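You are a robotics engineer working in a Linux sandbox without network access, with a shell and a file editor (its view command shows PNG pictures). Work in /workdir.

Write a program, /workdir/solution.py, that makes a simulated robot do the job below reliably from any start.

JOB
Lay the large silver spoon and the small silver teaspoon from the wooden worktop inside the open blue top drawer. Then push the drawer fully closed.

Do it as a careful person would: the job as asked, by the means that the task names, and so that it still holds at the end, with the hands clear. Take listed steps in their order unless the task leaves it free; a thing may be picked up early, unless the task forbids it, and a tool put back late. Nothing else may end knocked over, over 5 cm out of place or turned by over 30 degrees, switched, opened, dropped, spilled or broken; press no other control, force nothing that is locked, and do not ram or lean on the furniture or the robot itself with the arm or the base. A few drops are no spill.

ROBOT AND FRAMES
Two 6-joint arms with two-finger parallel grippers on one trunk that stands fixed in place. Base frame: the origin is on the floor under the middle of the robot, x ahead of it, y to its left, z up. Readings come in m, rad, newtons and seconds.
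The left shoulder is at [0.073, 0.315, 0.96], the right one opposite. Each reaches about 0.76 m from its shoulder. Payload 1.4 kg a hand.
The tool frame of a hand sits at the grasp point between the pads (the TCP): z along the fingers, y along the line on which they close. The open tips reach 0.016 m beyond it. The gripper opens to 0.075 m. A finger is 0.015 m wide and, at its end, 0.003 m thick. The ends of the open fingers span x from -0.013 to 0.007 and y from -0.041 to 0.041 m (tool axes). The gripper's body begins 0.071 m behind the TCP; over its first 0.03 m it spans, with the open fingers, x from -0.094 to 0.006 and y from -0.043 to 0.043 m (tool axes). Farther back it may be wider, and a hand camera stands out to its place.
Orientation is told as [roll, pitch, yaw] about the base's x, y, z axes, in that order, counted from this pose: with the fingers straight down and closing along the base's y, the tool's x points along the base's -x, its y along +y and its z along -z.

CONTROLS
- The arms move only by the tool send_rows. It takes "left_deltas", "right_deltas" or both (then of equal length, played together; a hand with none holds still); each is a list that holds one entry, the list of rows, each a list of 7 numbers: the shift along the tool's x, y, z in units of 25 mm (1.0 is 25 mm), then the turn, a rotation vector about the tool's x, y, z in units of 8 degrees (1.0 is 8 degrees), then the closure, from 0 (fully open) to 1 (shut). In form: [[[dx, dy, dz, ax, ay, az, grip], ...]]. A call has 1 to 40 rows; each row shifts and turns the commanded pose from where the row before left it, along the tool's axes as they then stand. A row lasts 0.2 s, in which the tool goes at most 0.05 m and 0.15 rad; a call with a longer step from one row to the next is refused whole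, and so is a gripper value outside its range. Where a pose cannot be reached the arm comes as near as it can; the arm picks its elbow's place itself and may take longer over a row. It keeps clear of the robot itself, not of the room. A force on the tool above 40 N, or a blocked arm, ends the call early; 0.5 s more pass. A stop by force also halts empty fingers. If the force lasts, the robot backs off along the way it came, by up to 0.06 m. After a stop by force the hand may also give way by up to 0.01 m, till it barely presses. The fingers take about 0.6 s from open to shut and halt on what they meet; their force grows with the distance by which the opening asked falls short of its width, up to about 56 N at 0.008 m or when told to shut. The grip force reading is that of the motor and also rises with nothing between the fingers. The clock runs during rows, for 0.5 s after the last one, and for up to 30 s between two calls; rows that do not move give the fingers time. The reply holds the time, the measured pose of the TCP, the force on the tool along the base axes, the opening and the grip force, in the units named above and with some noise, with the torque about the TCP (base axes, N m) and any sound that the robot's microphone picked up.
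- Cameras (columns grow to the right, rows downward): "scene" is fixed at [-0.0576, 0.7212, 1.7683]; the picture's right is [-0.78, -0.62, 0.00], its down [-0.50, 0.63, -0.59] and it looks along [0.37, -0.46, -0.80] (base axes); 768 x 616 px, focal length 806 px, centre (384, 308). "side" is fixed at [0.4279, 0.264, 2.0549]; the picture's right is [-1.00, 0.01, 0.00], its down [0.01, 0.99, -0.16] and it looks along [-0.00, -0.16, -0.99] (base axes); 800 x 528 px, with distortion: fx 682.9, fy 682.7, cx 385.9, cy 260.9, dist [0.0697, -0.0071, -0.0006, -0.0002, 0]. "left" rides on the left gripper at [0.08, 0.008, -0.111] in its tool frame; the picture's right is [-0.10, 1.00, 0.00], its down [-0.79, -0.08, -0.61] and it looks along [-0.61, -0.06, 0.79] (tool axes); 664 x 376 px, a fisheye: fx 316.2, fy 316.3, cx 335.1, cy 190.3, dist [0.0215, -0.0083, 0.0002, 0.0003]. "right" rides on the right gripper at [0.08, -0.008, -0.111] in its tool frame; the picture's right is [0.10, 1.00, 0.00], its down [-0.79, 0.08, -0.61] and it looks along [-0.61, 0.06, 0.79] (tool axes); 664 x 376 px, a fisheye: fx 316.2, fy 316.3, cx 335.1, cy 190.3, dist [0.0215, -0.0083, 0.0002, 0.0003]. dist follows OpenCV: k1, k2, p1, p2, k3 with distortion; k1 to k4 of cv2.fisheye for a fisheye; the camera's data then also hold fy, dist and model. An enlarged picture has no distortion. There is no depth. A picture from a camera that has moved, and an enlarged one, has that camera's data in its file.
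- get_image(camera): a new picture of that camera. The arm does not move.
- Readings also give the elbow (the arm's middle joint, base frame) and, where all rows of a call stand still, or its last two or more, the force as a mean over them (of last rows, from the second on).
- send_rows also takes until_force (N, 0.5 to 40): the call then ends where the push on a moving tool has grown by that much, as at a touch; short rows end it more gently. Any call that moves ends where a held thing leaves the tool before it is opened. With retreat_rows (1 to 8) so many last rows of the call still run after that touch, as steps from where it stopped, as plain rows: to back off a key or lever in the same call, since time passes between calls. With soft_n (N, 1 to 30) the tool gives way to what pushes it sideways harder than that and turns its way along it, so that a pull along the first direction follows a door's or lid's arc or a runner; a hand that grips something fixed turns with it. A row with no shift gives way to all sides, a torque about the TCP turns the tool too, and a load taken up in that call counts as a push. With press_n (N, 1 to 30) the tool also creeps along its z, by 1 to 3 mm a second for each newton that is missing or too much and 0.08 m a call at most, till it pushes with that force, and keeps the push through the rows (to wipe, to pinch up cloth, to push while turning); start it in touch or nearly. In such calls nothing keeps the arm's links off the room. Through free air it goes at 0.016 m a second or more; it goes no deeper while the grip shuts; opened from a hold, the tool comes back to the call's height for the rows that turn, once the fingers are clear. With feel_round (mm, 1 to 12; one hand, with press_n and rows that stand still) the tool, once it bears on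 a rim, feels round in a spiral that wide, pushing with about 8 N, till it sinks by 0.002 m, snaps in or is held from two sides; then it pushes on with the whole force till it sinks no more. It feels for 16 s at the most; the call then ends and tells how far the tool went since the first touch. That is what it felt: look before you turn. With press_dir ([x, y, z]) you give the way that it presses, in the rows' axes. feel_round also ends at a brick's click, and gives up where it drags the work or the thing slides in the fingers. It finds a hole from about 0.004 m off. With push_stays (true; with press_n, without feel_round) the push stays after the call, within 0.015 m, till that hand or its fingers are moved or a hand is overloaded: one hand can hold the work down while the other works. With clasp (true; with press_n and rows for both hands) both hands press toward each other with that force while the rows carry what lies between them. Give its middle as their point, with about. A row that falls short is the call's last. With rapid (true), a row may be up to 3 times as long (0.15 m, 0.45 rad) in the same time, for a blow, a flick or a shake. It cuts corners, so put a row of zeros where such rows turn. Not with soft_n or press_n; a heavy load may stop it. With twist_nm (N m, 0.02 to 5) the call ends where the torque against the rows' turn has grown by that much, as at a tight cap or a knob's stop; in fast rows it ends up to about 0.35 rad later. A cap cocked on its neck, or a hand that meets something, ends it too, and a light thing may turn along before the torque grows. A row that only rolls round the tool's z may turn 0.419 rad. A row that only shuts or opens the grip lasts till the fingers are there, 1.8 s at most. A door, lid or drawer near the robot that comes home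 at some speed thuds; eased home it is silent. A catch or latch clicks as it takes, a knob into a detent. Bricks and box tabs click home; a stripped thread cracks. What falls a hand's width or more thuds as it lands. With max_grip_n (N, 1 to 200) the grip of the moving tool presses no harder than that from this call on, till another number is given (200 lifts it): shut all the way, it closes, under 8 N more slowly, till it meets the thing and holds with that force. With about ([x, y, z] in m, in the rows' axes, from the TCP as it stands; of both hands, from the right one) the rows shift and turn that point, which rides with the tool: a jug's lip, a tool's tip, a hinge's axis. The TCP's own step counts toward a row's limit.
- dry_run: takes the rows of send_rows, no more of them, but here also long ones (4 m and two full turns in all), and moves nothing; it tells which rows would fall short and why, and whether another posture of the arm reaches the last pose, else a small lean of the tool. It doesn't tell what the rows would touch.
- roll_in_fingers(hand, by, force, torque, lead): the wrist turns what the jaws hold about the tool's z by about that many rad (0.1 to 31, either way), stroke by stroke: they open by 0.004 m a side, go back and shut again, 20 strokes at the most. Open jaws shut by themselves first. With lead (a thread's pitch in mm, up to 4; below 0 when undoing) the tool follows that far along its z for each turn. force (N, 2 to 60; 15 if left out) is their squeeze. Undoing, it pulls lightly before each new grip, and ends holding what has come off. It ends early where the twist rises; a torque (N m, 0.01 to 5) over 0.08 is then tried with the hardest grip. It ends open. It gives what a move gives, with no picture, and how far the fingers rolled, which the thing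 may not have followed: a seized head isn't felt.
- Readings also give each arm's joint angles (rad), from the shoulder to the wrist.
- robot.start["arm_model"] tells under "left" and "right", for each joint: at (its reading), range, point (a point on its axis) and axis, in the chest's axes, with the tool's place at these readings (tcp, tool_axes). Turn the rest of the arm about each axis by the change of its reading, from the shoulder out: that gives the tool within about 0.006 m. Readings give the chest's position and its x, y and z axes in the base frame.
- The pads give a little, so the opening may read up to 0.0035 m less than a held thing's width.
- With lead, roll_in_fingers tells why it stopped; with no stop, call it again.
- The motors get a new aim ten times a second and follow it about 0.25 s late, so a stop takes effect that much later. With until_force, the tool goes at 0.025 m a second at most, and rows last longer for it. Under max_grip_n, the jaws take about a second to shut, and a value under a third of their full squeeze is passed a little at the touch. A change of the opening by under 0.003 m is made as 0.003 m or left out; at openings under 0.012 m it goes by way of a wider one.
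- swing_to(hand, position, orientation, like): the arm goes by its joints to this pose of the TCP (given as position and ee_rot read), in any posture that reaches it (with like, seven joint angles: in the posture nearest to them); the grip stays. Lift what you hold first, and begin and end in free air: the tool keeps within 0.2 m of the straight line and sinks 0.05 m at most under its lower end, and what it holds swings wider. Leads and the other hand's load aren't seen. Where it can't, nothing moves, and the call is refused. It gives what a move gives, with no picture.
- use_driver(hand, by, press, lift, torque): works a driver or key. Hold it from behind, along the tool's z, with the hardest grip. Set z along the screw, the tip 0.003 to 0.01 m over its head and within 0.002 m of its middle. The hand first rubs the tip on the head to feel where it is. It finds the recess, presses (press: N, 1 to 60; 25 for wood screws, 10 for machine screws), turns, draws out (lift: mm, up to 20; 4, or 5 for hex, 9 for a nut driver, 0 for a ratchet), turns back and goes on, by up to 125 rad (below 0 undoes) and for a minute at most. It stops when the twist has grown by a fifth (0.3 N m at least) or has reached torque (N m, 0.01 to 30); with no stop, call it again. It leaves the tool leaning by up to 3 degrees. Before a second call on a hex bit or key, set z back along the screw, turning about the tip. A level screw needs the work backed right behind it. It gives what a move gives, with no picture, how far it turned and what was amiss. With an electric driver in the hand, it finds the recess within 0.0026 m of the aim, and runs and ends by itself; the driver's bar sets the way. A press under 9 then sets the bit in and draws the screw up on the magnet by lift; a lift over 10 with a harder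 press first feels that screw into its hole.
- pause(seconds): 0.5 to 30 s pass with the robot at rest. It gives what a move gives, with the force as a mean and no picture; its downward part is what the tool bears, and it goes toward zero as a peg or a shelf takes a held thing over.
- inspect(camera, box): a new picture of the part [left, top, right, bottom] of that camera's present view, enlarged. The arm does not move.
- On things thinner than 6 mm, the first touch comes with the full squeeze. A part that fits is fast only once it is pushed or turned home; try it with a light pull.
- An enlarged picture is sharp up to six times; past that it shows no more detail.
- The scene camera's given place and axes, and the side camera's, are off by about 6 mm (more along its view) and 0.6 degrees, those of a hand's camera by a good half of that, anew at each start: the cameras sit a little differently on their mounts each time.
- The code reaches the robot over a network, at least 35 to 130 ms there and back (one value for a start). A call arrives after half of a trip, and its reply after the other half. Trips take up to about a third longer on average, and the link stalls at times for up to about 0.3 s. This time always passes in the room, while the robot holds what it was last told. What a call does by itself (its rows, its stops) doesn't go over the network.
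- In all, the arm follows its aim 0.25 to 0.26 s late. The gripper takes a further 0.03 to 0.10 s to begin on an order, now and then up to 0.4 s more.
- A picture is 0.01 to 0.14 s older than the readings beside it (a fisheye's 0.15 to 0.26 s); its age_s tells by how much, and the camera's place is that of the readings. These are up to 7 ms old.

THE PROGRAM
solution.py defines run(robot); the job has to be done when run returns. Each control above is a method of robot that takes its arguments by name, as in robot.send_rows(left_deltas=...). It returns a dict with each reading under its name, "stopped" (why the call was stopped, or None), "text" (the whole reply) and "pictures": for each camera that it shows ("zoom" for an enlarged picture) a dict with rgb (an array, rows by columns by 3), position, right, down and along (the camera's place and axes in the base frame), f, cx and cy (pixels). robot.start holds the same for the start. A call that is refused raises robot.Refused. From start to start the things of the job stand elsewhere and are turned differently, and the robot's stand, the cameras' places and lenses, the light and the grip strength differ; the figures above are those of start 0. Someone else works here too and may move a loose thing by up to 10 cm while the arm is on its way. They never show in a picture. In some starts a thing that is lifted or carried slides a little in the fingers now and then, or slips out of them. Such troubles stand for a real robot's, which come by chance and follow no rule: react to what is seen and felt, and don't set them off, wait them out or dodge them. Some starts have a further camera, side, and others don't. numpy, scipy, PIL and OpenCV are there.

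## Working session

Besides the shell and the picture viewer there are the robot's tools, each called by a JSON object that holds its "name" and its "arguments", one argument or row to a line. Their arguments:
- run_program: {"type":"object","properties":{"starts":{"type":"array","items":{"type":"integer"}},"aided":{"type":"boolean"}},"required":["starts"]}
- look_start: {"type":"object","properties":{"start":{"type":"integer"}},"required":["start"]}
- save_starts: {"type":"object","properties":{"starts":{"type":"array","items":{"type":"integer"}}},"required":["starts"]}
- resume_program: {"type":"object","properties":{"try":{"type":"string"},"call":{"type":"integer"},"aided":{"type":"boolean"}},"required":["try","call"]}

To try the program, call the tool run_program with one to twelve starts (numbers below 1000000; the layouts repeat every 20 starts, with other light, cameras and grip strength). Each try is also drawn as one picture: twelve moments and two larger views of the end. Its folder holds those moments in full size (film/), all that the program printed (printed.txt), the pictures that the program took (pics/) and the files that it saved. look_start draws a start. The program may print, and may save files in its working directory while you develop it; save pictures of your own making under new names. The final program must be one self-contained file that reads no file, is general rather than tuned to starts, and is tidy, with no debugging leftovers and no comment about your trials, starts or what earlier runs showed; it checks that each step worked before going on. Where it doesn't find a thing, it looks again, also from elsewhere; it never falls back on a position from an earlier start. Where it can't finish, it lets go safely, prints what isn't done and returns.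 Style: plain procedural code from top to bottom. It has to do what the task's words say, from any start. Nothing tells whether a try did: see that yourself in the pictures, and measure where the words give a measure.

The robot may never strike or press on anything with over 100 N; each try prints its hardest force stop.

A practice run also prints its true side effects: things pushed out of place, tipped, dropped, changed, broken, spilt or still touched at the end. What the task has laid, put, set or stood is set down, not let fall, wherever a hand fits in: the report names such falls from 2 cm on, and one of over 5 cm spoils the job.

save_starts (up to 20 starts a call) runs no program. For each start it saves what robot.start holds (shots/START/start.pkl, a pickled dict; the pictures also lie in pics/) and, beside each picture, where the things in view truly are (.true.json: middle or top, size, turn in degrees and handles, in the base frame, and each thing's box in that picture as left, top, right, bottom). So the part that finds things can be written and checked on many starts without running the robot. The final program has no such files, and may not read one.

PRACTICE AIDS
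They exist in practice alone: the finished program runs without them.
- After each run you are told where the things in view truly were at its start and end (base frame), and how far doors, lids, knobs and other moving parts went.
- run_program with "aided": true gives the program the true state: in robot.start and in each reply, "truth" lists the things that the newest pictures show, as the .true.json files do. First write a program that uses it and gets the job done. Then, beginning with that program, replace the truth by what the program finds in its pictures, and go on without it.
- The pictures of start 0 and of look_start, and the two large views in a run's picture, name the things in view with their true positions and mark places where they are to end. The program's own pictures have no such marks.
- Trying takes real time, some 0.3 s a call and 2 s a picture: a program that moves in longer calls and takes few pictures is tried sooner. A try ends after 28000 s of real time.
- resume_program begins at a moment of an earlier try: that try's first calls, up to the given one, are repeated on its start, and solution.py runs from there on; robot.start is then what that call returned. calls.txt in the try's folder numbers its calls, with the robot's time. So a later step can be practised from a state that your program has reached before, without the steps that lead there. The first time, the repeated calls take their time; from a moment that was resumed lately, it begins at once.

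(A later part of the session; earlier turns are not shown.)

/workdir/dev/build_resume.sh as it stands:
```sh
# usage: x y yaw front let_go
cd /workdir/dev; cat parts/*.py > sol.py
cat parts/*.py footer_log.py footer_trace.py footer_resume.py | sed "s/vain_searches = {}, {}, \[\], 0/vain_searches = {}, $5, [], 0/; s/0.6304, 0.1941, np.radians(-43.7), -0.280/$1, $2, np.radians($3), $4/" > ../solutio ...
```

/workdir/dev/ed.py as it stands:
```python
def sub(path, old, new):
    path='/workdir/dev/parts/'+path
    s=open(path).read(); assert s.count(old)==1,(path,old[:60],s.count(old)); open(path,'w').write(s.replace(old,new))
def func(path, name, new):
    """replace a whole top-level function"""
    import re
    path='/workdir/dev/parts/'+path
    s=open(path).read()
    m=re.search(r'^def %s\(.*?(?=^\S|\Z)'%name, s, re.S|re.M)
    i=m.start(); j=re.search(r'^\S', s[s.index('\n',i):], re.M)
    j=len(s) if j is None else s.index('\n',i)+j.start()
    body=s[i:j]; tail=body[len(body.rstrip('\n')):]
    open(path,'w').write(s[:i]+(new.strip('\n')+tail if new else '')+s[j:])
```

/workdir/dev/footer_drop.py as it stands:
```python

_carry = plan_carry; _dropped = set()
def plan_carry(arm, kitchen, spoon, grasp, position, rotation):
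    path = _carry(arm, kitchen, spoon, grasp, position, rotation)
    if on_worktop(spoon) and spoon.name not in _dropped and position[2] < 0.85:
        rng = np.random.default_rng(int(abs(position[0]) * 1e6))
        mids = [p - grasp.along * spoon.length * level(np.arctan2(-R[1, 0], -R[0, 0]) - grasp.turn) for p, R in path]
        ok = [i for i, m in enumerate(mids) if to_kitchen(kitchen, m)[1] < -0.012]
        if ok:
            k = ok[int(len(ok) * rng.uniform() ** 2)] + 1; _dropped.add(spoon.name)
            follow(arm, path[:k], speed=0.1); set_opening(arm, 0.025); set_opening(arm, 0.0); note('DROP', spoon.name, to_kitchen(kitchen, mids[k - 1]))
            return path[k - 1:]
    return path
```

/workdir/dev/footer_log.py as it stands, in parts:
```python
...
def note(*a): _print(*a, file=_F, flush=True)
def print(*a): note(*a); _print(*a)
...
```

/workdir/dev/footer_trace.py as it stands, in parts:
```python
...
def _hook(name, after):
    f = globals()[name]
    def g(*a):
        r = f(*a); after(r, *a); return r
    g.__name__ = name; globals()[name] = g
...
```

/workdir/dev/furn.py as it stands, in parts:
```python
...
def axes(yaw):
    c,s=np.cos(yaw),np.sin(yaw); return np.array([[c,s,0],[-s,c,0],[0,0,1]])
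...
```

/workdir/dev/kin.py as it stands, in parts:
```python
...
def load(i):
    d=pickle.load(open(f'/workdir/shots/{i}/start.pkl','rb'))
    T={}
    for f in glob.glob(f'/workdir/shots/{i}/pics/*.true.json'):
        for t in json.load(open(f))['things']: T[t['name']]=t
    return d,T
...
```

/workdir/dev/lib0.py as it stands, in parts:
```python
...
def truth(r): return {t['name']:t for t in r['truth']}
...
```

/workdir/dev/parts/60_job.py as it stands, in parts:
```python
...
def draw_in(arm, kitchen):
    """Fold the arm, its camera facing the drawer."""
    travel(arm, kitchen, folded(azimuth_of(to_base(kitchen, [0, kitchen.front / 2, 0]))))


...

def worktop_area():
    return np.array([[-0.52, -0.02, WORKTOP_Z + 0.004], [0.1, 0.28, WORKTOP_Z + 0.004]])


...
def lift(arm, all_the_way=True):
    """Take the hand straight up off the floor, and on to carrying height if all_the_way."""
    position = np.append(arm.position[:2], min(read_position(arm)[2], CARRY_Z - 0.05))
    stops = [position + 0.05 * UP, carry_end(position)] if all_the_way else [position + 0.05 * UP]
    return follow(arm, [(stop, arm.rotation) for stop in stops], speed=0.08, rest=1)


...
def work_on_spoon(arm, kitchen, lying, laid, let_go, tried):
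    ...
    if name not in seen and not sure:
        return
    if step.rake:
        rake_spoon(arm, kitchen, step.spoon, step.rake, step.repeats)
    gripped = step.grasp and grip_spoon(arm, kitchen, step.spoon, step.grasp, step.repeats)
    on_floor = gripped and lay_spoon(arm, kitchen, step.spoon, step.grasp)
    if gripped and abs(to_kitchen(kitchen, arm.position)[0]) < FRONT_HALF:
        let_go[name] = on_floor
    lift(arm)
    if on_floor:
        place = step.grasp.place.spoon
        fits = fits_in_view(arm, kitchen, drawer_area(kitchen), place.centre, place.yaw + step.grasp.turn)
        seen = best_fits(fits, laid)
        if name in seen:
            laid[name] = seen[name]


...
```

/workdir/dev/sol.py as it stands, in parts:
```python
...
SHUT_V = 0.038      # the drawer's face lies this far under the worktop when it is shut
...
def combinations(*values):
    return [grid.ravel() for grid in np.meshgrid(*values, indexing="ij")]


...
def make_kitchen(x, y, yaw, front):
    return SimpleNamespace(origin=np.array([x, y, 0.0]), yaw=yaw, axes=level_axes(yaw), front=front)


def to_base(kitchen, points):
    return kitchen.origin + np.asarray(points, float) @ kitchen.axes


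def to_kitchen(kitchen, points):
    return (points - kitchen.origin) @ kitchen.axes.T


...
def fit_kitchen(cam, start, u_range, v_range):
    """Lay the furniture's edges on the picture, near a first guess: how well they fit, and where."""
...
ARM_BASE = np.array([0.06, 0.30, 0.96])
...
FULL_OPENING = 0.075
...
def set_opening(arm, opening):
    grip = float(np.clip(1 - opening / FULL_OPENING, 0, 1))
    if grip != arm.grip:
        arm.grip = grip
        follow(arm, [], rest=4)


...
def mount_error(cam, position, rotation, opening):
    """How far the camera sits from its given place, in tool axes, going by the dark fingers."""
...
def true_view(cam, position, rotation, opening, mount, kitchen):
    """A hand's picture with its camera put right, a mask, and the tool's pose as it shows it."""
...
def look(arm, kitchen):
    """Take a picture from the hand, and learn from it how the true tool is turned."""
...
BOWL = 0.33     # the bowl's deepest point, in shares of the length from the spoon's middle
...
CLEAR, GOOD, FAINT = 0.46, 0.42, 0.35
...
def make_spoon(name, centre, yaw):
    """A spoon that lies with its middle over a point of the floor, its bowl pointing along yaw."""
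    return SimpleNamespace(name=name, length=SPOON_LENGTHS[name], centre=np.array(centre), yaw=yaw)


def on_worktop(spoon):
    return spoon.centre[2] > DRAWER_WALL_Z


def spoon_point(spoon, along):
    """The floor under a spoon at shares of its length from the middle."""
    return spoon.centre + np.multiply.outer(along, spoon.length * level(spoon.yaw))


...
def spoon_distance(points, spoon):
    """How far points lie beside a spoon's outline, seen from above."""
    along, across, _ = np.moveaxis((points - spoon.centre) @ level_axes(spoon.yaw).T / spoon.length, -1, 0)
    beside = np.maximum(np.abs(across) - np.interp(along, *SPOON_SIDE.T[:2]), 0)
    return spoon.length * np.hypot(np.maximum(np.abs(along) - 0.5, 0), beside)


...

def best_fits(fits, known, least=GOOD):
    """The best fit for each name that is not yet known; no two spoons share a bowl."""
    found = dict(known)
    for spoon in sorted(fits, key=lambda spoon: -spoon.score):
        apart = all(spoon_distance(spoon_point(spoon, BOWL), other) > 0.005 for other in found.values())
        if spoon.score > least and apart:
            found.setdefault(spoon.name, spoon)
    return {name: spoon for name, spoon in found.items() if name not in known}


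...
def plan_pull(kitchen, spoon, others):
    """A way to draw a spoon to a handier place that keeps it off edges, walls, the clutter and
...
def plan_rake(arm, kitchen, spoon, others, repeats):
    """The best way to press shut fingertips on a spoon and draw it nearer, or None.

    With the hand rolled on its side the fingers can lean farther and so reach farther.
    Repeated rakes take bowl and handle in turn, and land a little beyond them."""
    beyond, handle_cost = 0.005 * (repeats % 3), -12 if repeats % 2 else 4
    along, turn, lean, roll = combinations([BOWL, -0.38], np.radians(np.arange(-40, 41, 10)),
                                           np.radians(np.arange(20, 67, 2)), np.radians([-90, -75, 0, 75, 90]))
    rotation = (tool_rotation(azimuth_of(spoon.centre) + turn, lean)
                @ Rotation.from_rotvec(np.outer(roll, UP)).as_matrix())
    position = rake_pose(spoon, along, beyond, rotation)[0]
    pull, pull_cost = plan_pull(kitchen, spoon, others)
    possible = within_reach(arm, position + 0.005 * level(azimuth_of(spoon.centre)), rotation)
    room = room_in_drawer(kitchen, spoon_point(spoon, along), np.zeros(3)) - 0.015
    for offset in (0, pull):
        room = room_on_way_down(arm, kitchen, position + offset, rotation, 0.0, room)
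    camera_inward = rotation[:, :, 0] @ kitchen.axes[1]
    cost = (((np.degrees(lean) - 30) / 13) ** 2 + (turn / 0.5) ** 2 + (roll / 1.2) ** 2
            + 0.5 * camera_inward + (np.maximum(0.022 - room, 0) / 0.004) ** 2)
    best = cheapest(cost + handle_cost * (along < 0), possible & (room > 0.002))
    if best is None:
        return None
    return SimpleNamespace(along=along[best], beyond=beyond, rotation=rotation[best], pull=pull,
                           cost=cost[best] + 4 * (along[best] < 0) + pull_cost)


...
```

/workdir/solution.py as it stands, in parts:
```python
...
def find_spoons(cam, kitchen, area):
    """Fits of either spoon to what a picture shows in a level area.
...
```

```bash
cd /workdir/runs/039_start437; grep -E "^(PLAN|TRACK|EVENT|FIND drawer|AFAR)|stopped|thud|rake_spoon" trace.txt | cut -c1-200; python - <<'E'
import pickle
L=pickle.load(open('log.pkl','rb')); last=None
for l in L:
    for t in l['r'].get('truth',[]) or []:
        if t['name']=='top shake counter drawer' and t.get('now')!=last:
            last=t['now']; print(l['n'],l['who'][:5],last)
E
```

```text
FIND drawer tea k[ -93 -164  764] y171.1 s0.66(0.73 0.68 0.60) err[-2  2] 1.0 | spo k[-161  -62  762] y3.5 s0.65(0.63 0.68 0.62) err[ 4 -1] 1.4
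PLAN spoon cost 17.6 rep 0 rake a0.33 l40 pull [ 0.04 -0.06]
PLAN spoon cost 17.6 rep 0 rake a0.33 l40 pull [ 0.04 -0.06]
FIND drawer spo k[-165  -60  763] y3.6 s0.71(0.69 0.81 0.65) err[0 0] 1.5 | tea k[ -96 -161  764] y171.2 s0.63(0.74 0.61 0.57) err[ 2 -1] 1.1
PLAN spoon cost 17.7 rep 0 rake a0.33 l42 pull [ 0.04 -0.06]
  #16 set_opening<rake_spoon<g<work_on_spoon t279 p[0.5015, 0.1211, 0.9268] lag[-1 -2  2] F[-5.7, 2.1, -0.6] o0.0000 g36 
  #17 travel<hover_over<rake_spoon<g t282 p[0.559, 0.0803, 0.9668] lag[-1  2 -8] F[1.0, -0.4, -1.1] o0.0000 g36 
  #18 settle_at<hover_over<rake_spoon<g t285 p[0.5951, 0.0624, 0.807] lag[-5  2  0] F[-5.0, 3.2, 0.8] o0.0000 g36 
  #19 shift<settle_at<hover_over<rake_spoon t286 p[0.6027, 0.0585, 0.8103] lag[-2  0  4] F[-5.3, 3.6, 0.8] o0.0000 g36 
  #20 shift<settle_at<hover_over<rake_spoon t287 p[0.6025, 0.0586, 0.8101] lag[ 0 -1  4] F[2.6, -0.3, 0.0] o0.0000 g37 
  #21 shift<settle_at<hover_over<rake_spoon t288 p[0.6001, 0.0598, 0.807] lag[-1 -1  0] F[2.0, -1.7, 0.9] o0.0000 g37 
TRACK hover spo k[-160  -61  764] y3.1 s0.26(0.13 0.54 0.19) err[ 5 -1] 1.0 step [ 5.  -1.   1.3] tip [ 0.29 -1.82 31.93]
  #23 settle_at<land<rake_spoon<g t290 p[0.6027, 0.0573, 0.8027] lag[0 2 3] F[-4.9, 4.4, 0.8] o0.0000 g36 
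  #24 shift<settle_at<land<rake_spoon t291 p[0.6035, 0.0566, 0.8032] lag[0 2 3] F[-5.2, 3.7, 0.5] o0.0000 g36 
  #25 shift<lower_to_touch<land<rake_spoon t292 p[0.6045, 0.0558, 0.7963] lag[1 2 6] F[0.1, 0.3, 2.6] o0.0000 g36 
  #26 shift<lower_to_touch<land<rake_spoon t293 p[0.6038, 0.0552, 0.7857] lag[0 1 6] F[-3.3, 2.5, 1.6] o0.0000 g36 
  #27 shift<lower_to_touch<land<rake_spoon t294 p[0.6096, 0.0526, 0.785] lag[ 6 -2 15] F[-2.6, 1.9, 3.2] o0.0000 g36 
  #28 shift<rake_spoon<g<work_on_spoon t297 p[0.5962, -0.0157, 0.7845] lag[ 7  1 15] F[-6.1, 6.0, 4.5] o0.0000 g37 
EVENT rake_spoon None o0.0000 spo k[-114  -45  789] y307 t23 tea k[ -94 -162  767] y170 t13
FIND drawer tea k[ -93 -164  763] y171.3 s0.65(0.68 0.63 0.62) err[-2  2] 1.2
FIND drawer tea k[-79 -44 769] y270.5 s0.50(0.33 0.41 0.63) err[-118   16] 100.4
PLAN spoon cost 48.1 rep 0 rake a0.33 l24 pull [-0.04 -0.1 ]
PLAN spoon cost 48.1 rep 0 rake a0.33 l24 pull [-0.04 -0.1 ]
FIND drawer tea k[-71 -44 768] y265.7 s0.47(0.25 0.42 0.63) err[-120   14] 95.6
PLAN spoon cost inf rep 0 None
FIND drawer tea k[ -94 -164  764] y170.8 s0.67(0.70 0.65 0.64) err[-1  2] 0.7
FIND drawer tea k[-73 -54 766] y268.6 s0.44(0.16 0.41 0.64) err[-108   19] 98.5
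FIND drawer 
FIND drawer tea k[ -96 -167  769] y170.8 s0.76(0.79 0.75 0.73) err[1 5] 0.7
FIND drawer tea k[ -98 -162  765] y171.6 s0.50(0.73 0.47 0.40) err[4 0] 1.5 | spo k[-68 -30 755] y273.0 s0.45(0.46 0.47 0.42) err[2 9] 0.9
PLAN spoon cost 58.0 rep 1 rake a0.33 l34 pull [-0.04 -0.1 ]
PLAN spoon cost 58.0 rep 1 rake a0.33 l34 pull [-0.04 -0.1 ]
FIND drawer tea k[-79 -54 773] y269.7 s0.46(0.20 0.45 0.61) err[-108   15] 99.6
PLAN spoon cost 53.9 rep 1 rake a0.33 l26 pull [-0.04 -0.1 ]
  #70 set_opening<rake_spoon<g<work_on_spoon t470 p[0.5617, 0.0964, 0.9097] lag[1 4 3] F[-2.4, 1.2, -0.4] o0.0000 g38 
  #71 travel<hover_over<rake_spoon<g t478 p[0.5577, 0.0391, 0.9911] lag[-11  10  16] F[-11.1, 5.5, -4.6] o0.0000 g38 
  #72 travel<hover_over<rake_spoon<g t480 p[0.5688, 0.033, 0.9777] lag[0 4 3] F[-6.9, 3.8, -2.5] o0.0000 g38 
  #73 settle_at<hover_over<rake_spoon<g t482 p[0.6057, 0.0114, 0.8075] lag[-2  3  2] F[-6.8, 4.1, 0.9] o0.0000 g39 
  #74 shift<settle_at<hover_over<rake_spoon t484 p[0.6107, 0.0083, 0.8094] lag[1 3 4] F[-8.4, 4.9, 0.0] o0.0000 g38 
  #75 shift<settle_at<hover_over<rake_spoon t484 p[0.6064, 0.0079, 0.8017] lag[ 0  3 -3] F[3.4, -1.0, 0.7] o0.0000 g38 
TRACK hover spo k[-75 -34 758] y275.9 s0.08(0.00 0.00 0.65) err[6 1] 3.8 step [ 2.6 -4.1 -0.6] tip [ 0.33  4.69 31.51]
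  #77 settle_at<land<rake_spoon<g t486 p[0.6034, 0.0116, 0.7855] lag[ -1   4 -11] F[10.8, -4.3, -1.3] o0.0000 g38 
  #78 shift<settle_at<land<rake_spoon t487 p[0.6063, 0.0079, 0.795] lag[ 1  4 -6] F[1.3, 0.2, -1.1] o0.0000 g38 
  #79 shift<lower_to_touch<land<rake_spoon t488 p[0.606, 0.0074, 0.7896] lag[ 0  4 -1] F[3.7, -1.7, 0.8] o0.0000 g38 
  #80 shift<lower_to_touch<land<rake_spoon t490 p[0.6084, 0.0058, 0.7884] lag[3 2 7] F[2.0, -0.5, 1.7] o0.0000 g38 
  #81 shift<lower_to_touch<land<rake_spoon t491 p[0.6099, 0.0049, 0.783] lag[ 4  1 12] F[0.8, 0.6, 1.9] o0.0000 g38 
  #82 shift<lower_to_touch<land<rake_spoon t492 p[0.6143, 0.0027, 0.7812] lag[ 9 -1 20] F[-1.9, 1.2, 3.5] o0.0000 g38 
  #83 shift<rake_spoon<g<work_on_spoon t495 p[0.54, -0.0363, 0.782] lag[33  2 21] F[7.5, -3.1, 1.9] o0.0000 g38 
EVENT rake_spoon None o0.0000 spo k[ -99 -103  768] y278 t14 tea k[ -95 -198  767] y166 t13
FIND drawer spo k[-107 -104  763] y276.2 s0.49(0.65 0.59 0.37) err[2 3] 1.1 | tea k[ -96 -201  767] y166.5 s0.45(0.64 0.27 0.43) err[0 0] 1.4
FIND drawer tea k[-110  -77  759] y276.0 s0.44(0.64 0.53 0.32) err[-124   -1] 110.9
FIND drawer 
FIND drawer tea k[ -99 -205  771] y165.7 s0.54(0.70 0.37 0.53) err[2 6] 0.6
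FIND drawer spo k[-109 -105  763] y277.1 s0.52(0.70 0.66 0.38) err[3 0] 2.0
AFAR
FIND drawer spo k[-106 -102  760] y275.9 s0.51(0.65 0.62 0.39) err[0 4] 0.8
FIND drawer 
FIND drawer 
FIND drawer tea k[ -99 -205  770] y166.1 s0.58(0.70 0.41 0.59) err[2 5] 1.0 | spo k[-107 -105  763] y275.6 s0.44(0.58 0.34 0.40) err[3 2] 0.5
FIND drawer spo k[-109 -105  763] y277.2 s0.52(0.70 0.65 0.39) err[2 1] 2.1
AFAR
FIND drawer spo k[-118 -104  761] y276.2 s0.57(0.84 0.77 0.40) err[ 1 -9] 1.1 | tea k[-108 -202  765] y166.5 s0.53(0.76 0.58 0.40) err[11  5] 1.4
AFAR
FIND drawer spo k[-108 -103  762] y276.1 s0.48(0.65 0.54 0.38) err[0 2] 1.0 | tea k[ -98 -200  768] y166.1 s0.44(0.64 0.31 0.39) err[2 0] 1.0
FIND drawer tea k[ -98 -201  764] y164.7 s0.46(0.29 0.33 0.66) err[2 2] -0.4
FIND drawer 
FIND drawer tea k[ -97 -205  768] y166.6 s0.56(0.70 0.49 0.52) err[0 4] 1.5 | spo k[-106 -106  762] y275.6 s0.43(0.58 0.38 0.37) err[4 3] 0.5
FIND drawer spo k[-109 -101  762] y276.0 s0.51(0.71 0.64 0.37) err[-1  1] 0.9
AFAR
FIND drawer spo k[-119 -104  762] y276.3 s0.57(0.84 0.77 0.39) err[ 0 -9] 1.2 | tea k[-106 -202  763] y166.3 s0.53(0.76 0.59 0.40) err[10  4] 1.2
PLAN spoon cost 6.2 rep 0 grasp a-0.26 t158 l38 room 0.028 to spo k[-120  -98  760] y192.5
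PLAN spoon cost 6.2 rep 0 grasp a-0.26 t158 l38 room 0.028 to spo k[-120  -98  760] y192.5
FIND drawer spo k[-106 -108  759] y276.2 s0.57(0.68 0.76 0.44) err[6 4] 1.1 | tea k[ -96 -210  767] y165.3 s0.57(0.57 0.56 0.55) err[-2 10] 0.2
PLAN spoon cost 6.3 rep 0 grasp a-0.26 t165 l44 room 0.034 to spo k[-100  -98  760] y185.0
TRACK hover spo k[-109 -106  763] y275.6 s0.21(0.48 0.46 0.08) err[3 0] 0.5 step [-2.6 -3.2  3.5] tip [-0.25  4.08 35.1 ]
TRACK touch spo k[-109 -104  762] y277.1 s0.25(0.22 0.29 0.23) err[1 0] 2.0 step [-2.4  0.3 -0.9] tip [-0.25  3.2   6.55]
EVENT grip_spoon True o0.0097 spo k[-119  -99  768] y259 t4 tea k[-197 -224  767] y190 t13
EVENT set_down True o0.0097 spo k[-102  -82  768] y170 t1 tea k[-197 -224  767] y190 t13
FIND drawer spo k[-102  -81  762] y170.1 s0.60(0.71 0.63 0.52) err[ 0 -1] 0.0
EVENT push_home True o0.0000 spo k[-103  278  769] y170 t17 tea k[-198  136  767] y191 t18
1 ['send', 'follow', 'shift'] 0.3198
83 ['send', 'follow', 'shift', 'rake_spoon', 'g'] 0.352
84 ['send', 'follow', 'lift', 'work_on_spoon', 'lay_spoons'] 0.3531
176 ['send', 'follow', 'set_opening', 'lay_spoon', 'work_on_spoon'] 0.353
184 ['send', 'follow', 'shut_drawer', '<genexpr>'] 0.0272
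185 ['send', 'follow', 'shift', 'push_home', 'g'] 0.0227
186 ['send', 'follow', 'shift', 'push_home', 'g'] 0.0
```

```bash
cd /workdir/dev; python - <<'E'
import pickle,glob
for f in sorted(glob.glob('/workdir/runs/03[0-9]_*/log.pkl')):
    L=pickle.load(open(f,'rb')); v=[]
    for l in L:
        if 'shut_drawer' in l['who']: break
        v+=[t['now'] for t in l['r'].get('truth',[]) or [] if t['name']=='top shake counter drawer']
    if v and max(v)-min(v)>0.002: print(f.split('/')[-2],min(v),max(v))
E
cat > t_front.py <<'E'
import t_504, time
from t_504 import *
import re
for st,(x,y) in {500:(.64,.168),501:(.64,.168),502:(.64,.027),503:(.64,.027),504:(.64,.168),505:(.64,.027),506:(.604,.062),507:(.64,.168),508:(.604,.062),509:(.71,.027)}.items():
    t_504.D='/workdir/runs/035_start%d/pics/'%st
    n=int(sorted(glob.glob(t_504.D+'*_left.png'))[1].split('/')[-1][:3])
    cam,p,R=load(n); K0=make_kitchen(x,y,np.radians(-45),-.282)
    v=true_view(cam,p,R,.075,mount_error(cam,p,R,.075),K0); s,K1=fit_kitchen(v,K0,.04,.03)
    t=time.time()
    fits=[fit_kitchen(v,make_kitchen(*K1.origin[:2],K1.yaw,f),.014,.014) for f in np.arange(-0.45,-0.15,0.02)]
    print(st,'%.3f %.3f'%(s,K1.front),' '.join('%.3f:%.3f'%(k.front,s) for s,k in sorted(fits,key=lambda f:-f[0])[:6]),'%.0fs'%(time.time()-t))
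E
python t_front.py
```

```text
031_start444 0.3091 0.32
031_start451 0.32 0.3288
032_start444 0.3158 0.3201
032_start453 0.3169 0.32
039_start437 0.3198 0.3531
500 0.122 -0.279 -0.278:0.141 -0.283:0.118 -0.258:0.113 -0.277:0.111 -0.219:0.104 -0.220:0.099 22s
501 0.118 -0.287 -0.284:0.126 -0.287:0.117 -0.294:0.116 -0.224:0.108 -0.225:0.102 -0.224:0.100 18s
502 0.173 -0.289 -0.288:0.172 -0.288:0.171 -0.289:0.168 -0.308:0.133 -0.268:0.132 -0.392:0.118 20s
503 0.163 -0.288 -0.287:0.162 -0.287:0.161 -0.285:0.160 -0.269:0.132 -0.307:0.127 -0.306:0.126 20s
504 0.108 -0.284 -0.284:0.132 -0.284:0.113 -0.223:0.107 -0.221:0.107 -0.258:0.106 -0.287:0.104 24s
505 0.149 -0.288 -0.286:0.149 -0.289:0.149 -0.288:0.148 -0.261:0.112 -0.260:0.105 -0.391:0.103 31s
506 0.122 -0.284 -0.284:0.123 -0.284:0.120 -0.283:0.120 -0.259:0.098 -0.303:0.094 -0.220:0.079 20s
507 0.116 -0.293 -0.292:0.115 -0.230:0.114 -0.230:0.111 -0.172:0.108 -0.173:0.107 -0.294:0.106 26s
508 0.145 -0.285 -0.286:0.145 -0.286:0.144 -0.290:0.133 -0.306:0.108 -0.260:0.100 -0.260:0.098 27s
509 0.190 -0.284 -0.287:0.194 -0.285:0.188 -0.288:0.181 -0.265:0.143 -0.308:0.122 -0.227:0.100 25s
```

```bash
cd /workdir/dev; python - <<'E'
from ed import *
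sub('60_job.py','''def worktop_area():''','''def measure_front(arm, kitchen):
    """Where the drawer's face is now, as it may have been dragged farther out."""
    set_opening(arm, FULL_OPENING)
    draw_in(arm, kitchen)
    view = look(arm, kitchen)
    guesses = [make_kitchen(*kitchen.origin[:2], kitchen.yaw, kitchen.front - out) for out in (0, 0.02, 0.04, 0.06)]
    return max((fit_kitchen(view, guess, 0.014, 0.014) for guess in guesses), key=lambda fit: fit[0])[1].front


def worktop_area():''')
sub('60_job.py','''    lift(arm)
    if on_floor:
''','''    lift(arm)
    if step.rake and not on_worktop(step.spoon):
        # A rake on its floor can shift the drawer and the other spoon, so both are looked for again.
        kitchen.front = measure_front(arm, kitchen)
        laid.clear()
    if on_floor:
''')
E
cat >> footer_trace.py <<'E'
_hook('measure_front', lambda r, *a: note('FRONT %.3f true %.3f' % (r, SHUT_V - _S.robot.truth.get('top shake counter drawer', {}).get('now', 9))))
_hook('free_in_drawer', lambda r, *a: note('LOW', r))
E
sh build_resume.sh 0.7234 0.0266 -45.1 -0.288 "{'teaspoon': True, 'spoon': False}"; wc -l ../runs/039_start437/calls.txt; sed -n '1p;104,107p' ../runs/039_start437/calls.txt
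```

```text
298 ../runs/039_start437/calls.txt
1 1.9 s send_rows
104 214.5 s send_rows
105 216.4 s send_rows
106 217.4 s send_rows
107 219.4 s send_rows
```

{"name": "resume_program", "arguments": {
  "try": "039_start437",
  "call": 105,
  "aided": true
}}

```text
start 437: the program ran to its end; ended at 769 s after 140 calls; force stops 0; side effects: snack spoon was dropped, not set down; picture: runs/040_start437/film.png
truly, at the start (base frame, m): spoon middle [0.764, 0.124, 0.919], turned -36.0 degrees; top shake counter drawer inside top [0.71, 0.027, 0.76], turned -45.0 degrees; teaspoon middle [0.636, 0.189, 0.917], turned -126.0 degrees; top shake counter drawer middle [0.663, -0.02, 0.778], slid to 0.32 (shut 0.0, open 0.475); gym towel middle [0.614, -0.465, 1.132], its own corners [[0.709, -0.363, 1.019], [0.515, -0.546, 1.032], [0.526, -0.564, 1.026], [0.716, -0.38, 1.037]], 12% lying open; shaker cup middle [0.693, 0.481, 0.985], turned 135.0 degrees
truly, at the end (base frame, m): spoon middle [0.804, 0.271, 0.768], turned -130.0 degrees; teaspoon middle [0.74, 0.195, 0.767], turned 101.0 degrees; top shake counter drawer middle [0.89, 0.206, 0.778], slid to -0.0 (shut 0.0, open 0.475); gym towel middle [0.614, -0.465, 1.132], its own corners [[0.709, -0.363, 1.019], [0.515, -0.546, 1.032], [0.526, -0.564, 1.026], [0.716, -0.38, 1.037]], 12% lying open
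truly, parts that move: top shake counter drawer slides from 0 (shut) to 475 (open) mm: 320 at the start, 0 to 320 on the way, -0 at the end; shake mixer power switch slides from 0 (shut) to 16 (open) mm: 0 at the start, 0 to 0 on the way, 0 at the end; second shake counter drawer slides from 0 (shut) to 475 (open) mm: 0 at the start, 0 to 0 on the way, 0 at the end; third shake counter drawer slides from 0 (shut) to 475 (open) mm: 0 at the start, 0 to 0 on the way, 0 at the end
The teaspoon lies in the drawer.
Not sure: the spoon left the fingers at the drawer and was not seen again.
The drawer is shut.
rake rake push+ calls 140 t 768.7
```

```bash
cd /workdir/runs/040_start437; grep -E "^(PLAN|TRACK|EVENT|FIND drawer|AFAR|FRONT|LOW)|stopped|thud" trace.txt | cut -c1-200; ls ov_* | tr '\n' ' '
```

```text
FIND drawer tea k[ -93 -165  765] y170.9 s0.66(0.73 0.64 0.61) err[-1  3] 0.8 | spo k[-161  -63  762] y3.5 s0.61(0.58 0.68 0.57) err[ 4 -3] 1.4
PLAN spoon cost 17.6 rep 0 rake a0.33 l40 pull [ 0.04 -0.06]
PLAN spoon cost 17.6 rep 0 rake a0.33 l40 pull [ 0.04 -0.06]
FIND drawer spo k[-166  -61  764] y3.5 s0.71(0.69 0.79 0.65) err[ 0 -1] 1.4 | tea k[ -96 -162  765] y171.2 s0.64(0.69 0.65 0.60) err[2 0] 1.1
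PLAN spoon cost 17.7 rep 0 rake a0.33 l40 pull [ 0.04 -0.06]
TRACK hover spo k[-162  -63  764] y4.5 s0.25(0.00 0.59 0.20) err[ 3 -3] 2.4 step [ 3.9 -1.9 -0.4] tip [ 0.31 -1.33 36.14]
EVENT rake_spoon None o0.0000 spo k[-113  -42  788] y303 t22 tea k[ -94 -162  767] y170 t13
FRONT -0.288 true -0.282
FIND drawer tea k[ -95 -164  765] y171.1 s0.67(0.74 0.67 0.62) err[1 2] 1.0 | spo k[-88 -38 758] y283.6 s0.52(0.53 0.59 0.46) err[3 5] 1.5
PLAN spoon cost 33.6 rep 0 rake a0.33 l32 pull [-0.02 -0.08]
PLAN spoon cost 33.6 rep 0 rake a0.33 l32 pull [-0.02 -0.08]
FIND drawer tea k[ -95 -163  765] y170.9 s0.62(0.77 0.65 0.52) err[1 1] 0.8 | spo k[-88 -39 757] y283.5 s0.48(0.46 0.52 0.44) err[3 6] 1.4
PLAN spoon cost 34.2 rep 0 rake a0.33 l32 pull [-0.02 -0.08]
TRACK hover spo k[-84 -31 760] y283.1 s0.24(0.22 0.42 0.16) err[-4 11] 1.0 step [-7.   5.3  3.2] tip [ 0.37 -4.32 33.68]
EVENT rake_spoon None o0.0000 spo k[-101  -95  770] y277 t35 tea k[ -99 -184  767] y157 t13
FRONT -0.291 true -0.282
FIND drawer tea k[-117 -111  772] y275.4 s0.56(0.67 0.49 0.53) err[-84   0] 129.3
FIND drawer spo k[-117 -102  764] y277.1 s0.47(0.52 0.44 0.45) err[ 5 -2] 2.0 | tea k[-113 -196  769] y148.7 s0.44(0.45 0.16 0.62) err[3 2] 2.6
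FIND drawer 
FIND drawer tea k[-118 -116  774] y275.4 s0.52(0.50 0.29 0.65) err[-80  -1] 129.3
FIND drawer spo k[-113  -98  761] y277.7 s0.46(0.65 0.59 0.32) err[1 3] 2.6
AFAR
FIND drawer spo k[-112  -99  761] y277.0 s0.50(0.67 0.64 0.37) err[3 4] 1.9
FIND drawer spo k[-116 -101  765] y277.0 s0.48(0.49 0.58 0.42) err[ 4 -1] 1.9
FIND drawer 
FIND drawer tea k[-123  -84  771] y275.0 s0.52(0.69 0.58 0.41) err[-112   -4] 128.9 | spo k[-116 -105  768] y276.6 s0.47(0.61 0.63 0.33) err[ 8 -1] 1.5
FIND drawer spo k[-124 -102  775] y276.3 s0.45(0.57 0.64 0.32) err[ 4 -9] 1.2
AFAR
FIND drawer tea k[-124 -111  768] y275.8 s0.56(0.76 0.69 0.42) err[-85  -6] 129.7
AFAR
FIND drawer spo k[-111  -99  760] y276.9 s0.49(0.66 0.63 0.36) err[3 4] 1.8 | tea k[-121  -78  768] y275.9 s0.48(0.69 0.62 0.34) err[-118    0] 129.8
FIND drawer spo k[-121 -102  767] y276.6 s0.50(0.54 0.46 0.47) err[ 5 -6] 1.5 | tea k[-114 -195  767] y148.3 s0.44(0.52 0.21 0.50) err[4 2] 2.2
FIND drawer 
FIND drawer tea k[-110 -200  772] y148.2 s0.51(0.59 0.36 0.53) err[-1  5] 2.1 | spo k[-117 -106  769] y276.6 s0.44(0.63 0.51 0.33) err[ 9 -3] 1.5
FIND drawer spo k[-112  -97  761] y276.9 s0.45(0.62 0.61 0.32) err[0 4] 1.8
AFAR
FIND drawer tea k[-119 -122  764] y275.3 s0.53(0.76 0.58 0.40) err[-74  -3] 129.2
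EVENT push_home True o0.0000 spo k[-116  230  768] y275 t14 tea k[-108  131  767] y146 t4
ov_003_find.jpg ov_005_find.jpg ov_007_find.jpg ov_009_find.jpg ov_011_find.jpg ov_013_find.jpg ov_015_find.jpg ov_020_track.jpg ov_032_find.jpg ov_034_find.jpg ov_036_find.jpg ov_038_find.jpg ov_040_find.jpg ov_042_find.jpg ov_044_find.jpg ov_049_track.jpg ov_061_find.jpg ov_063_find.jpg ov_065_find.jpg ov_067_find.jpg ov_069_find.jpg ov_071_find.jpg ov_073_find.jpg ov_075_find.jpg ov_077_find.jpg ov_079_find.jpg ov_081_find.jpg ov_083_find.jpg ov_085_find.jpg ov_087_find.jpg ov_089_find.jpg ov_091_find.jpg ov_093_find.jpg ov_095_find.jpg ov_097_find.jpg ov_099_find.jpg ov_101_find.jpg ov_103_find.jpg ov_105_find.jpg ov_107_find.jpg ov_109_find.jpg ov_111_find.jpg ov_113_find.jpg ov_115_find.jpg ov_117_find.jpg ov_119_find.jpg ov_121_find.jpg ov_123_find.jpg ov_125_find.jpg ov_127_find.jpg 
```

```bash
cd /workdir/dev; python - <<'E'
from ed import *
sub('60_job.py','''        # A rake on its floor can shift the drawer and the other spoon, so both are looked for again.
        kitchen.front = measure_front(arm, kitchen)
        laid.clear()
''','''        follow_drawer(arm, kitchen, laid)
''')
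func('60_job.py','measure_front','''
def follow_drawer(arm, kitchen, laid):
    """Look how far the drawer has been dragged out, and move what is known to lie in it along."""
    set_opening(arm, FULL_OPENING)
    draw_in(arm, kitchen)
    view = look(arm, kitchen)
    guesses = [make_kitchen(*kitchen.origin[:2], kitchen.yaw, kitchen.front - out) for out in (0, 0.02, 0.04, 0.06)]
    front = max((fit_kitchen(view, guess, 0.014, 0.014) for guess in guesses), key=lambda fit: fit[0])[1].front
    for spoon in laid.values():
        spoon.centre += (front - kitchen.front) * kitchen.axes[1]
    kitchen.front = front
''')
func('40_spoon.py','best_fits','''
def same_thing(spoon, other):
    """Whether two fits are of one spoon: they share a bowl, or one lies along the other."""
    bowl = spoon_point(spoon, BOWL)
    in_line = abs(np.sin(spoon.yaw - other.yaw)) < 0.6
    at_bowl = np.linalg.norm((bowl - spoon_point(other, BOWL))[:2]) < 0.2 * other.length
    return spoon_distance(bowl, other) < 0.005 and (in_line or at_bowl)


def best_fits(fits, known, least=GOOD):
    """The best fit for each name that is not yet known."""
    found = dict(known)
    for spoon in sorted(fits, key=lambda spoon: -spoon.score):
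        if spoon.score > least and not any(same_thing(spoon, other) for other in found.values()):
            found.setdefault(spoon.name, spoon)
    return {name: spoon for name, spoon in found.items() if name not in known}
''')
E
sed -i "s/_hook('measure_front', lambda r, \*a: note('FRONT %.3f true %.3f' % (r,/_hook('follow_drawer', lambda r, *a: note('FRONT %.3f true %.3f' % (a[1].front,/" footer_trace.py; tail -2 footer_trace.py
sh build_resume.sh 0.7234 0.0266 -45.1 -0.288 "{'teaspoon': True, 'spoon': False}"; awk 'length>120' sol.py
```

```text
_hook('follow_drawer', lambda r, *a: note('FRONT %.3f true %.3f' % (a[1].front, SHUT_V - _S.robot.truth.get('top shake counter drawer', {}).get('now', 9))))
_hook('free_in_drawer', lambda r, *a: note('LOW', r))
```

{"name": "resume_program", "arguments": {
  "try": "039_start437",
  "call": 105,
  "aided": true
}}

```text
start 437: the program ran to its end; ended at 409 s after 55 calls; force stops 0; side effects: snack spoon was dropped, not set down; picture: runs/041_start437/film.png
truly, at the start (base frame, m): spoon middle [0.764, 0.124, 0.919], turned -36.0 degrees; top shake counter drawer inside top [0.71, 0.027, 0.76], turned -45.0 degrees; teaspoon middle [0.636, 0.189, 0.917], turned -126.0 degrees; top shake counter drawer middle [0.663, -0.02, 0.778], slid to 0.32 (shut 0.0, open 0.475); gym towel middle [0.614, -0.465, 1.132], its own corners [[0.709, -0.363, 1.019], [0.515, -0.546, 1.032], [0.526, -0.564, 1.026], [0.716, -0.38, 1.037]], 12% lying open; shaker cup middle [0.693, 0.481, 0.985], turned 135.0 degrees
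truly, at the end (base frame, m): spoon middle [0.866, 0.297, 0.768], turned -123.0 degrees; teaspoon middle [0.775, 0.21, 0.767], turned 125.0 degrees; top shake counter drawer middle [0.89, 0.206, 0.778], slid to -0.0 (shut 0.0, open 0.475); gym towel middle [0.614, -0.465, 1.132], its own corners [[0.709, -0.363, 1.019], [0.515, -0.546, 1.032], [0.526, -0.564, 1.026], [0.716, -0.38, 1.037]], 12% lying open
truly, parts that move: top shake counter drawer slides from 0 (shut) to 475 (open) mm: 320 at the start, 0 to 320 on the way, -0 at the end; shake mixer power switch slides from 0 (shut) to 16 (open) mm: 0 at the start, 0 to 0 on the way, 0 at the end; second shake counter drawer slides from 0 (shut) to 475 (open) mm: 0 at the start, 0 to 0 on the way, 0 at the end; third shake counter drawer slides from 0 (shut) to 475 (open) mm: 0 at the start, 0 to 0 on the way, 0 at the end
The teaspoon lies in the drawer.
Not done: the spoon is in the drawer but was not set down, and could not be taken up again.
The drawer is shut.
rake push+ calls 55 t 408.7
```

```bash
cd /workdir/runs/041_start437; grep -E "^(PLAN|TRACK|EVENT|FIND drawer|AFAR|FRONT|LOW)|stopped|thud" trace.txt | cut -c1-200
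```

```text
FIND drawer tea k[ -93 -164  765] y171.1 s0.63(0.66 0.60 0.62) err[-1  2] 1.0 | spo k[-161  -62  763] y3.7 s0.60(0.59 0.68 0.54) err[ 4 -2] 1.6
PLAN spoon cost 17.7 rep 0 rake a0.33 l40 pull [ 0.04 -0.06]
PLAN spoon cost 17.7 rep 0 rake a0.33 l40 pull [ 0.04 -0.06]
FIND drawer spo k[-165  -61  764] y3.6 s0.71(0.70 0.82 0.64) err[0 0] 1.5 | tea k[ -96 -161  764] y171.5 s0.65(0.76 0.64 0.59) err[ 1 -1] 1.4
PLAN spoon cost 17.7 rep 0 rake a0.33 l42 pull [ 0.04 -0.06]
TRACK hover spo k[-162  -62  763] y4.4 s0.25(0.00 0.59 0.19) err[ 4 -2] 2.3 step [ 3.4 -1.5 -0.7] tip [ 0.3  -2.1  35.63]
EVENT rake_spoon None o0.0000 spo k[-110  -40  789] y303 t23 tea k[ -94 -162  767] y170 t13
FRONT -0.286 true -0.282
FIND drawer tea k[ -95 -163  766] y171.2 s0.67(0.74 0.65 0.63) err[1 1] 1.1 | spo k[-83 -35 758] y282.2 s0.51(0.48 0.56 0.48) err[2 7] 0.1
PLAN spoon cost inf rep 0 None
EVENT push_home True o0.0000 spo k[-91 292 768] y282 t14 tea k[-93 166 767] y170 t18
```

```bash
cd /workdir/dev; grep "look twist" ../runs/041_start437/trace.txt | tail -1; cat > t_437.py <<'E'
import sol
from sol import *
np.set_printoptions(precision=3, suppress=True)
K=make_kitchen(0.7234,0.0266,np.radians(-45.1),-0.286); print(to_kitchen(K,ARM_BASE))
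arm=SimpleNamespace(twist=Rotation.from_rotvec(np.radians([-0.3,1.5,4.1])).as_matrix())
tea=make_spoon('teaspoon',to_base(K,[-.095,-.163,.766]),K.yaw+np.radians(171))
s=make_spoon('spoon',to_base(K,[-.083,-.035,.758]),K.yaw+np.radians(282))
p,c=plan_pull(K,s,[tea]); print(K.axes@p,c)
for du,dv in ((0,0),(-.02,-.08),(-.04,-.1),(-.06,-.04),(-.08,-.08),(.06,-.08)):
    sol.plan_pull=lambda *a:(np.array([du,dv,0])@K.axes,0)
    r=plan_rake(arm,K,s,[tea],0); print(du,dv,r and (r.along,r.cost,np.degrees(np.arccos(-r.rotation[2,2]))))
print(np.linalg.norm(spoon_point(s,BOWL)-ARM_BASE))
E
python t_437.py
```

```text
   look twist [-0.1  1.1  4.1] mount [ 1.1 -1.7 -7.2] spo k[-90 -35 768] y282 t14 tea k[ -94 -162  767] y170 t13
[-0.662 -0.277  0.96 ]
[-0.04 -0.08  0.  ] 13.943318861545412
0 0 (np.float64(0.33), np.float64(-0.06515212726994585), np.float64(34.000000000000014))
-0.02 -0.08 (np.float64(0.33), np.float64(7.3392368312421), np.float64(34.000000000000014))
-0.04 -0.1 (np.float64(0.33), np.float64(12.924588743235027), np.float64(23.99999999999999))
-0.06 -0.04 (np.float64(0.33), np.float64(6.227387332026713), np.float64(22.000000000000032))
-0.08 -0.08 None
0.06 -0.08 (np.float64(0.33), np.float64(1.8294583373469693), np.float64(42.00000000000001))
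0.6510645397616085
```

```bash
cd /workdir/dev; python - <<'E'
from ed import *
sub('50_plan.py','''    With the hand rolled on its side the fingers can lean farther and so reach farther.
    Repeated rakes take bowl and handle in turn, and land a little beyond them."""''','''    With the hand rolled on its side the fingers can lean farther and so reach farther.
    Where the hand has no room for the whole pull it makes a part of it.
    Repeated rakes take bowl and handle in turn, and land a little beyond them."""''')
sub('50_plan.py','''    along, turn, lean, roll = combinations([BOWL, -0.38], np.radians(np.arange(-40, 41, 10)),
                                           np.radians(np.arange(20, 67, 2)), np.radians([-90, -75, 0, 75, 90]))
''','''    along, share, turn, lean, roll = combinations([BOWL, -0.38], [1.0, 0.6], np.radians(np.arange(-40, 41, 10)),
                                                  np.radians(np.arange(20, 67, 2)), np.radians([-90, -75, 0, 75, 90]))
''')
sub('50_plan.py','''    pull, pull_cost = plan_pull(kitchen, spoon, others)
''','''    whole_pull, pull_cost = plan_pull(kitchen, spoon, others)
    pull = np.outer(share, whole_pull)
''')
sub('50_plan.py','''            + 0.5 * camera_inward + (np.maximum(0.022 - room, 0) / 0.004) ** 2)''','''            + 0.5 * camera_inward + (np.maximum(0.022 - room, 0) / 0.004) ** 2 + 12 * (share < 1))''')
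sub('50_plan.py','''rotation=rotation[best], pull=pull,''','''rotation=rotation[best], pull=pull[best],''')
E
sh build_resume.sh 0.7234 0.0266 -45.1 -0.288 "{'teaspoon': True, 'spoon': False}"; awk 'length>120' sol.py
```

```text
(no output)
```

{"name": "resume_program", "arguments": {
  "try": "039_start437",
  "call": 105,
  "aided": true
}}

```text
start 437: the program ran to its end; ended at 562 s after 113 calls; force stops 0; side effects: none; picture: runs/042_start437/film.png
truly, at the start (base frame, m): spoon middle [0.764, 0.124, 0.919], turned -36.0 degrees; top shake counter drawer inside top [0.71, 0.027, 0.76], turned -45.0 degrees; teaspoon middle [0.636, 0.189, 0.917], turned -126.0 degrees; top shake counter drawer middle [0.663, -0.02, 0.778], slid to 0.32 (shut 0.0, open 0.475); gym towel middle [0.614, -0.465, 1.132], its own corners [[0.709, -0.363, 1.019], [0.515, -0.546, 1.032], [0.526, -0.564, 1.026], [0.716, -0.38, 1.037]], 12% lying open; shaker cup middle [0.693, 0.481, 0.985], turned 135.0 degrees
truly, at the end (base frame, m): spoon middle [0.839, 0.257, 0.769], turned 133.0 degrees; teaspoon middle [0.721, 0.223, 0.767], turned 99.0 degrees; top shake counter drawer middle [0.89, 0.206, 0.778], slid to -0.0 (shut 0.0, open 0.475); gym towel middle [0.614, -0.465, 1.132], its own corners [[0.709, -0.363, 1.019], [0.515, -0.546, 1.032], [0.526, -0.564, 1.026], [0.716, -0.38, 1.037]], 12% lying open
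truly, parts that move: top shake counter drawer slides from 0 (shut) to 475 (open) mm: 320 at the start, 0 to 320 on the way, -0 at the end; shake mixer power switch slides from 0 (shut) to 16 (open) mm: 0 at the start, 0 to 0 on the way, 0 at the end; second shake counter drawer slides from 0 (shut) to 475 (open) mm: 0 at the start, 0 to 0 on the way, 0 at the end; third shake counter drawer slides from 0 (shut) to 475 (open) mm: 0 at the start, 0 to 0 on the way, 0 at the end
The teaspoon lies in the drawer.
The spoon lies in the drawer.
The drawer is shut.
rake rake grip+ set_+ push+ calls 113 t 562.1
```

```bash
cd /workdir/runs/042_start437; grep -E "^(PLAN|TRACK|EVENT|FIND drawer|AFAR|FRONT|LOW)|stopped|thud" trace.txt | uniq | cut -c1-170 | head -60
```

```text
FIND drawer tea k[ -92 -164  762] y171.2 s0.63(0.65 0.61 0.62) err[-3  2] 1.1 | spo k[-161  -62  762] y3.5 s0.60(0.57 0.68 0.55) err[ 4 -2] 1.4
PLAN spoon cost 17.5 rep 0 rake a0.33 l40 pull [ 0.04 -0.06]
FIND drawer spo k[-163  -59  759] y3.3 s0.72(0.70 0.79 0.67) err[3 1] 1.2 | tea k[ -96 -161  764] y171.2 s0.63(0.73 0.61 0.57) err[ 2 -1] 1.1
PLAN spoon cost 17.4 rep 0 rake a0.33 l42 pull [ 0.04 -0.06]
TRACK hover spo k[-158  -60  762] y4.3 s0.27(0.14 0.53 0.19) err[7 0] 2.2 step [ 4.6 -1.2  3.2] tip [ 0.3  -3.28 31.84]
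EVENT rake_spoon None o0.0000 spo k[-104  -38  789] y301 t23 tea k[ -94 -162  767] y170 t13
FRONT -0.288 true -0.282
FIND drawer tea k[ -92 -164  763] y171.0 s0.66(0.69 0.63 0.64) err[-2  2] 0.9 | spo k[-72 -30 757] y277.5 s0.48(0.36 0.57 0.47) err[2 8] 1.4
PLAN spoon cost 41.8 rep 0 rake a0.33 l34 pull [-0.024 -0.06 ]
FIND drawer tea k[-81 -45 773] y273.2 s0.51(0.37 0.50 0.57) err[-117   20] 103.1
PLAN spoon cost 34.7 rep 0 rake a0.33 l42 pull [-0.02 -0.1 ]
TRACK hover spo k[-74 -29 763] y275.0 s0.20(0.25 0.38 0.11) err[0 6] -1.1 step [ 2.1 -2.   6.1] tip [ 0.32 -1.57 28.99]
EVENT rake_spoon None o0.0000 spo k[ -65 -105  774] y251 t15 tea k[-104 -192  767] y143 t13
FRONT -0.292 true -0.282
FIND drawer spo k[ -60 -109  760] y245.5 s0.52(0.70 0.70 0.36) err[-1  4] 1.4 | tea k[-60 -90 769] y243.6 s0.48(0.80 0.54 0.33) err[-115   -5] 103.5
PLAN spoon cost 5.0 rep 0 grasp a-0.16 t165 l42 room 0.031 to spo k[-80 -92 760] y195.0
FIND drawer spo k[ -58 -112  758] y245.6 s0.57(0.67 0.70 0.45) err[0 7] 1.5 | tea k[-106 -200  767] y142.5 s0.54(0.60 0.31 0.62) err[-4  4] 2.4
PLAN spoon cost 5.4 rep 0 grasp a-0.16 t172 l46 room 0.039 to spo k[-80 -92 760] y187.5
TRACK hover spo k[ -62 -112  758] y245.9 s0.26(0.17 0.12 0.45) err[2 3] 1.8 step [ 1.9 -4.1 -0.4] tip [-0.16  2.14 27.71]
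TRACK touch spo k[ -67 -109  763] y247.3 s0.18(0.13 0.16 0.19) err[ 1 -3] 3.2 step [-1.  -5.5 -1.2] tip [-0.16  9.26  7.09]
EVENT grip_spoon True o0.0084 spo k[ -66 -105  768] y235 t10 tea k[-143 -190  767] y144 t13
LOW False
EVENT set_down True o0.0085 spo k[-81 -85 772] y177 t10 tea k[-143 -190  767] y144 t13
FIND drawer spo k[-79 -85 758] y179.0 s0.60(0.61 0.55 0.61) err[-1 -1] 1.9
EVENT push_home True o0.0000 spo k[-82 245 769] y178 t17 tea k[-141  137  767] y144 t18
```

```bash
cd /workdir/dev; cat parts_ctx8/*.py > sol_old.py; cat > t_same2.py <<'E'
import glob,pickle,numpy as np,cv2,sol,sol_old,time
from types import SimpleNamespace as NS
n=d=nr=dr=0; t0=time.time()
for f in sorted(glob.glob('/workdir/runs/03[046]_*/views.pkl')):
    V=[v for v in pickle.load(open(f,'rb')) if v['kind']=='find']
    for v in V[:4]:
        K=NS(**v['kitchen']); cam=dict(v['cam']); cam['rgb']=cv2.imdecode(cam.pop('jpg'),1); cam['mask']=cv2.imdecode(cam['mask'],0)
        fits=sol.find_spoons(cam,K,v['area'])
        for least in (sol.GOOD,sol.FAINT):
            a,b=sol.best_fits(fits,{},least),sol_old.best_fits(fits,{},least); n+=1
            if {k:id(x) for k,x in a.items()}!={k:id(x) for k,x in b.items()}: d+=1; print(f,v['n'],least,{k:round(x.score,2) for k,x in a.items()},{k:round(x.score,2) for k,x in b.items()})
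        a=sol.best_fits(fits,{})
        for s in a.values():
            if sol.on_worktop(s):
                o=[x for x in a.values() if x is not s]; arm=NS(twist=np.eye(3))
                r,q=sol.plan_rake(arm,K,s,o,0),sol_old.plan_rake(arm,K,s,o,0); nr+=1
                if (r is None)!=(q is None) or (r and (not np.allclose(r.pull,q.pull) or not np.allclose(r.rotation,q.rotation))): dr+=1; print('rake',f,r and r.cost,q and q.cost)
    if time.time()-t0>480: break
print(n,d,nr,dr)
E
python t_same2.py; cat parts/*.py footer_log.py footer_drop.py footer_trace.py > ../solution.py
```

```text
136 0 89 0
```

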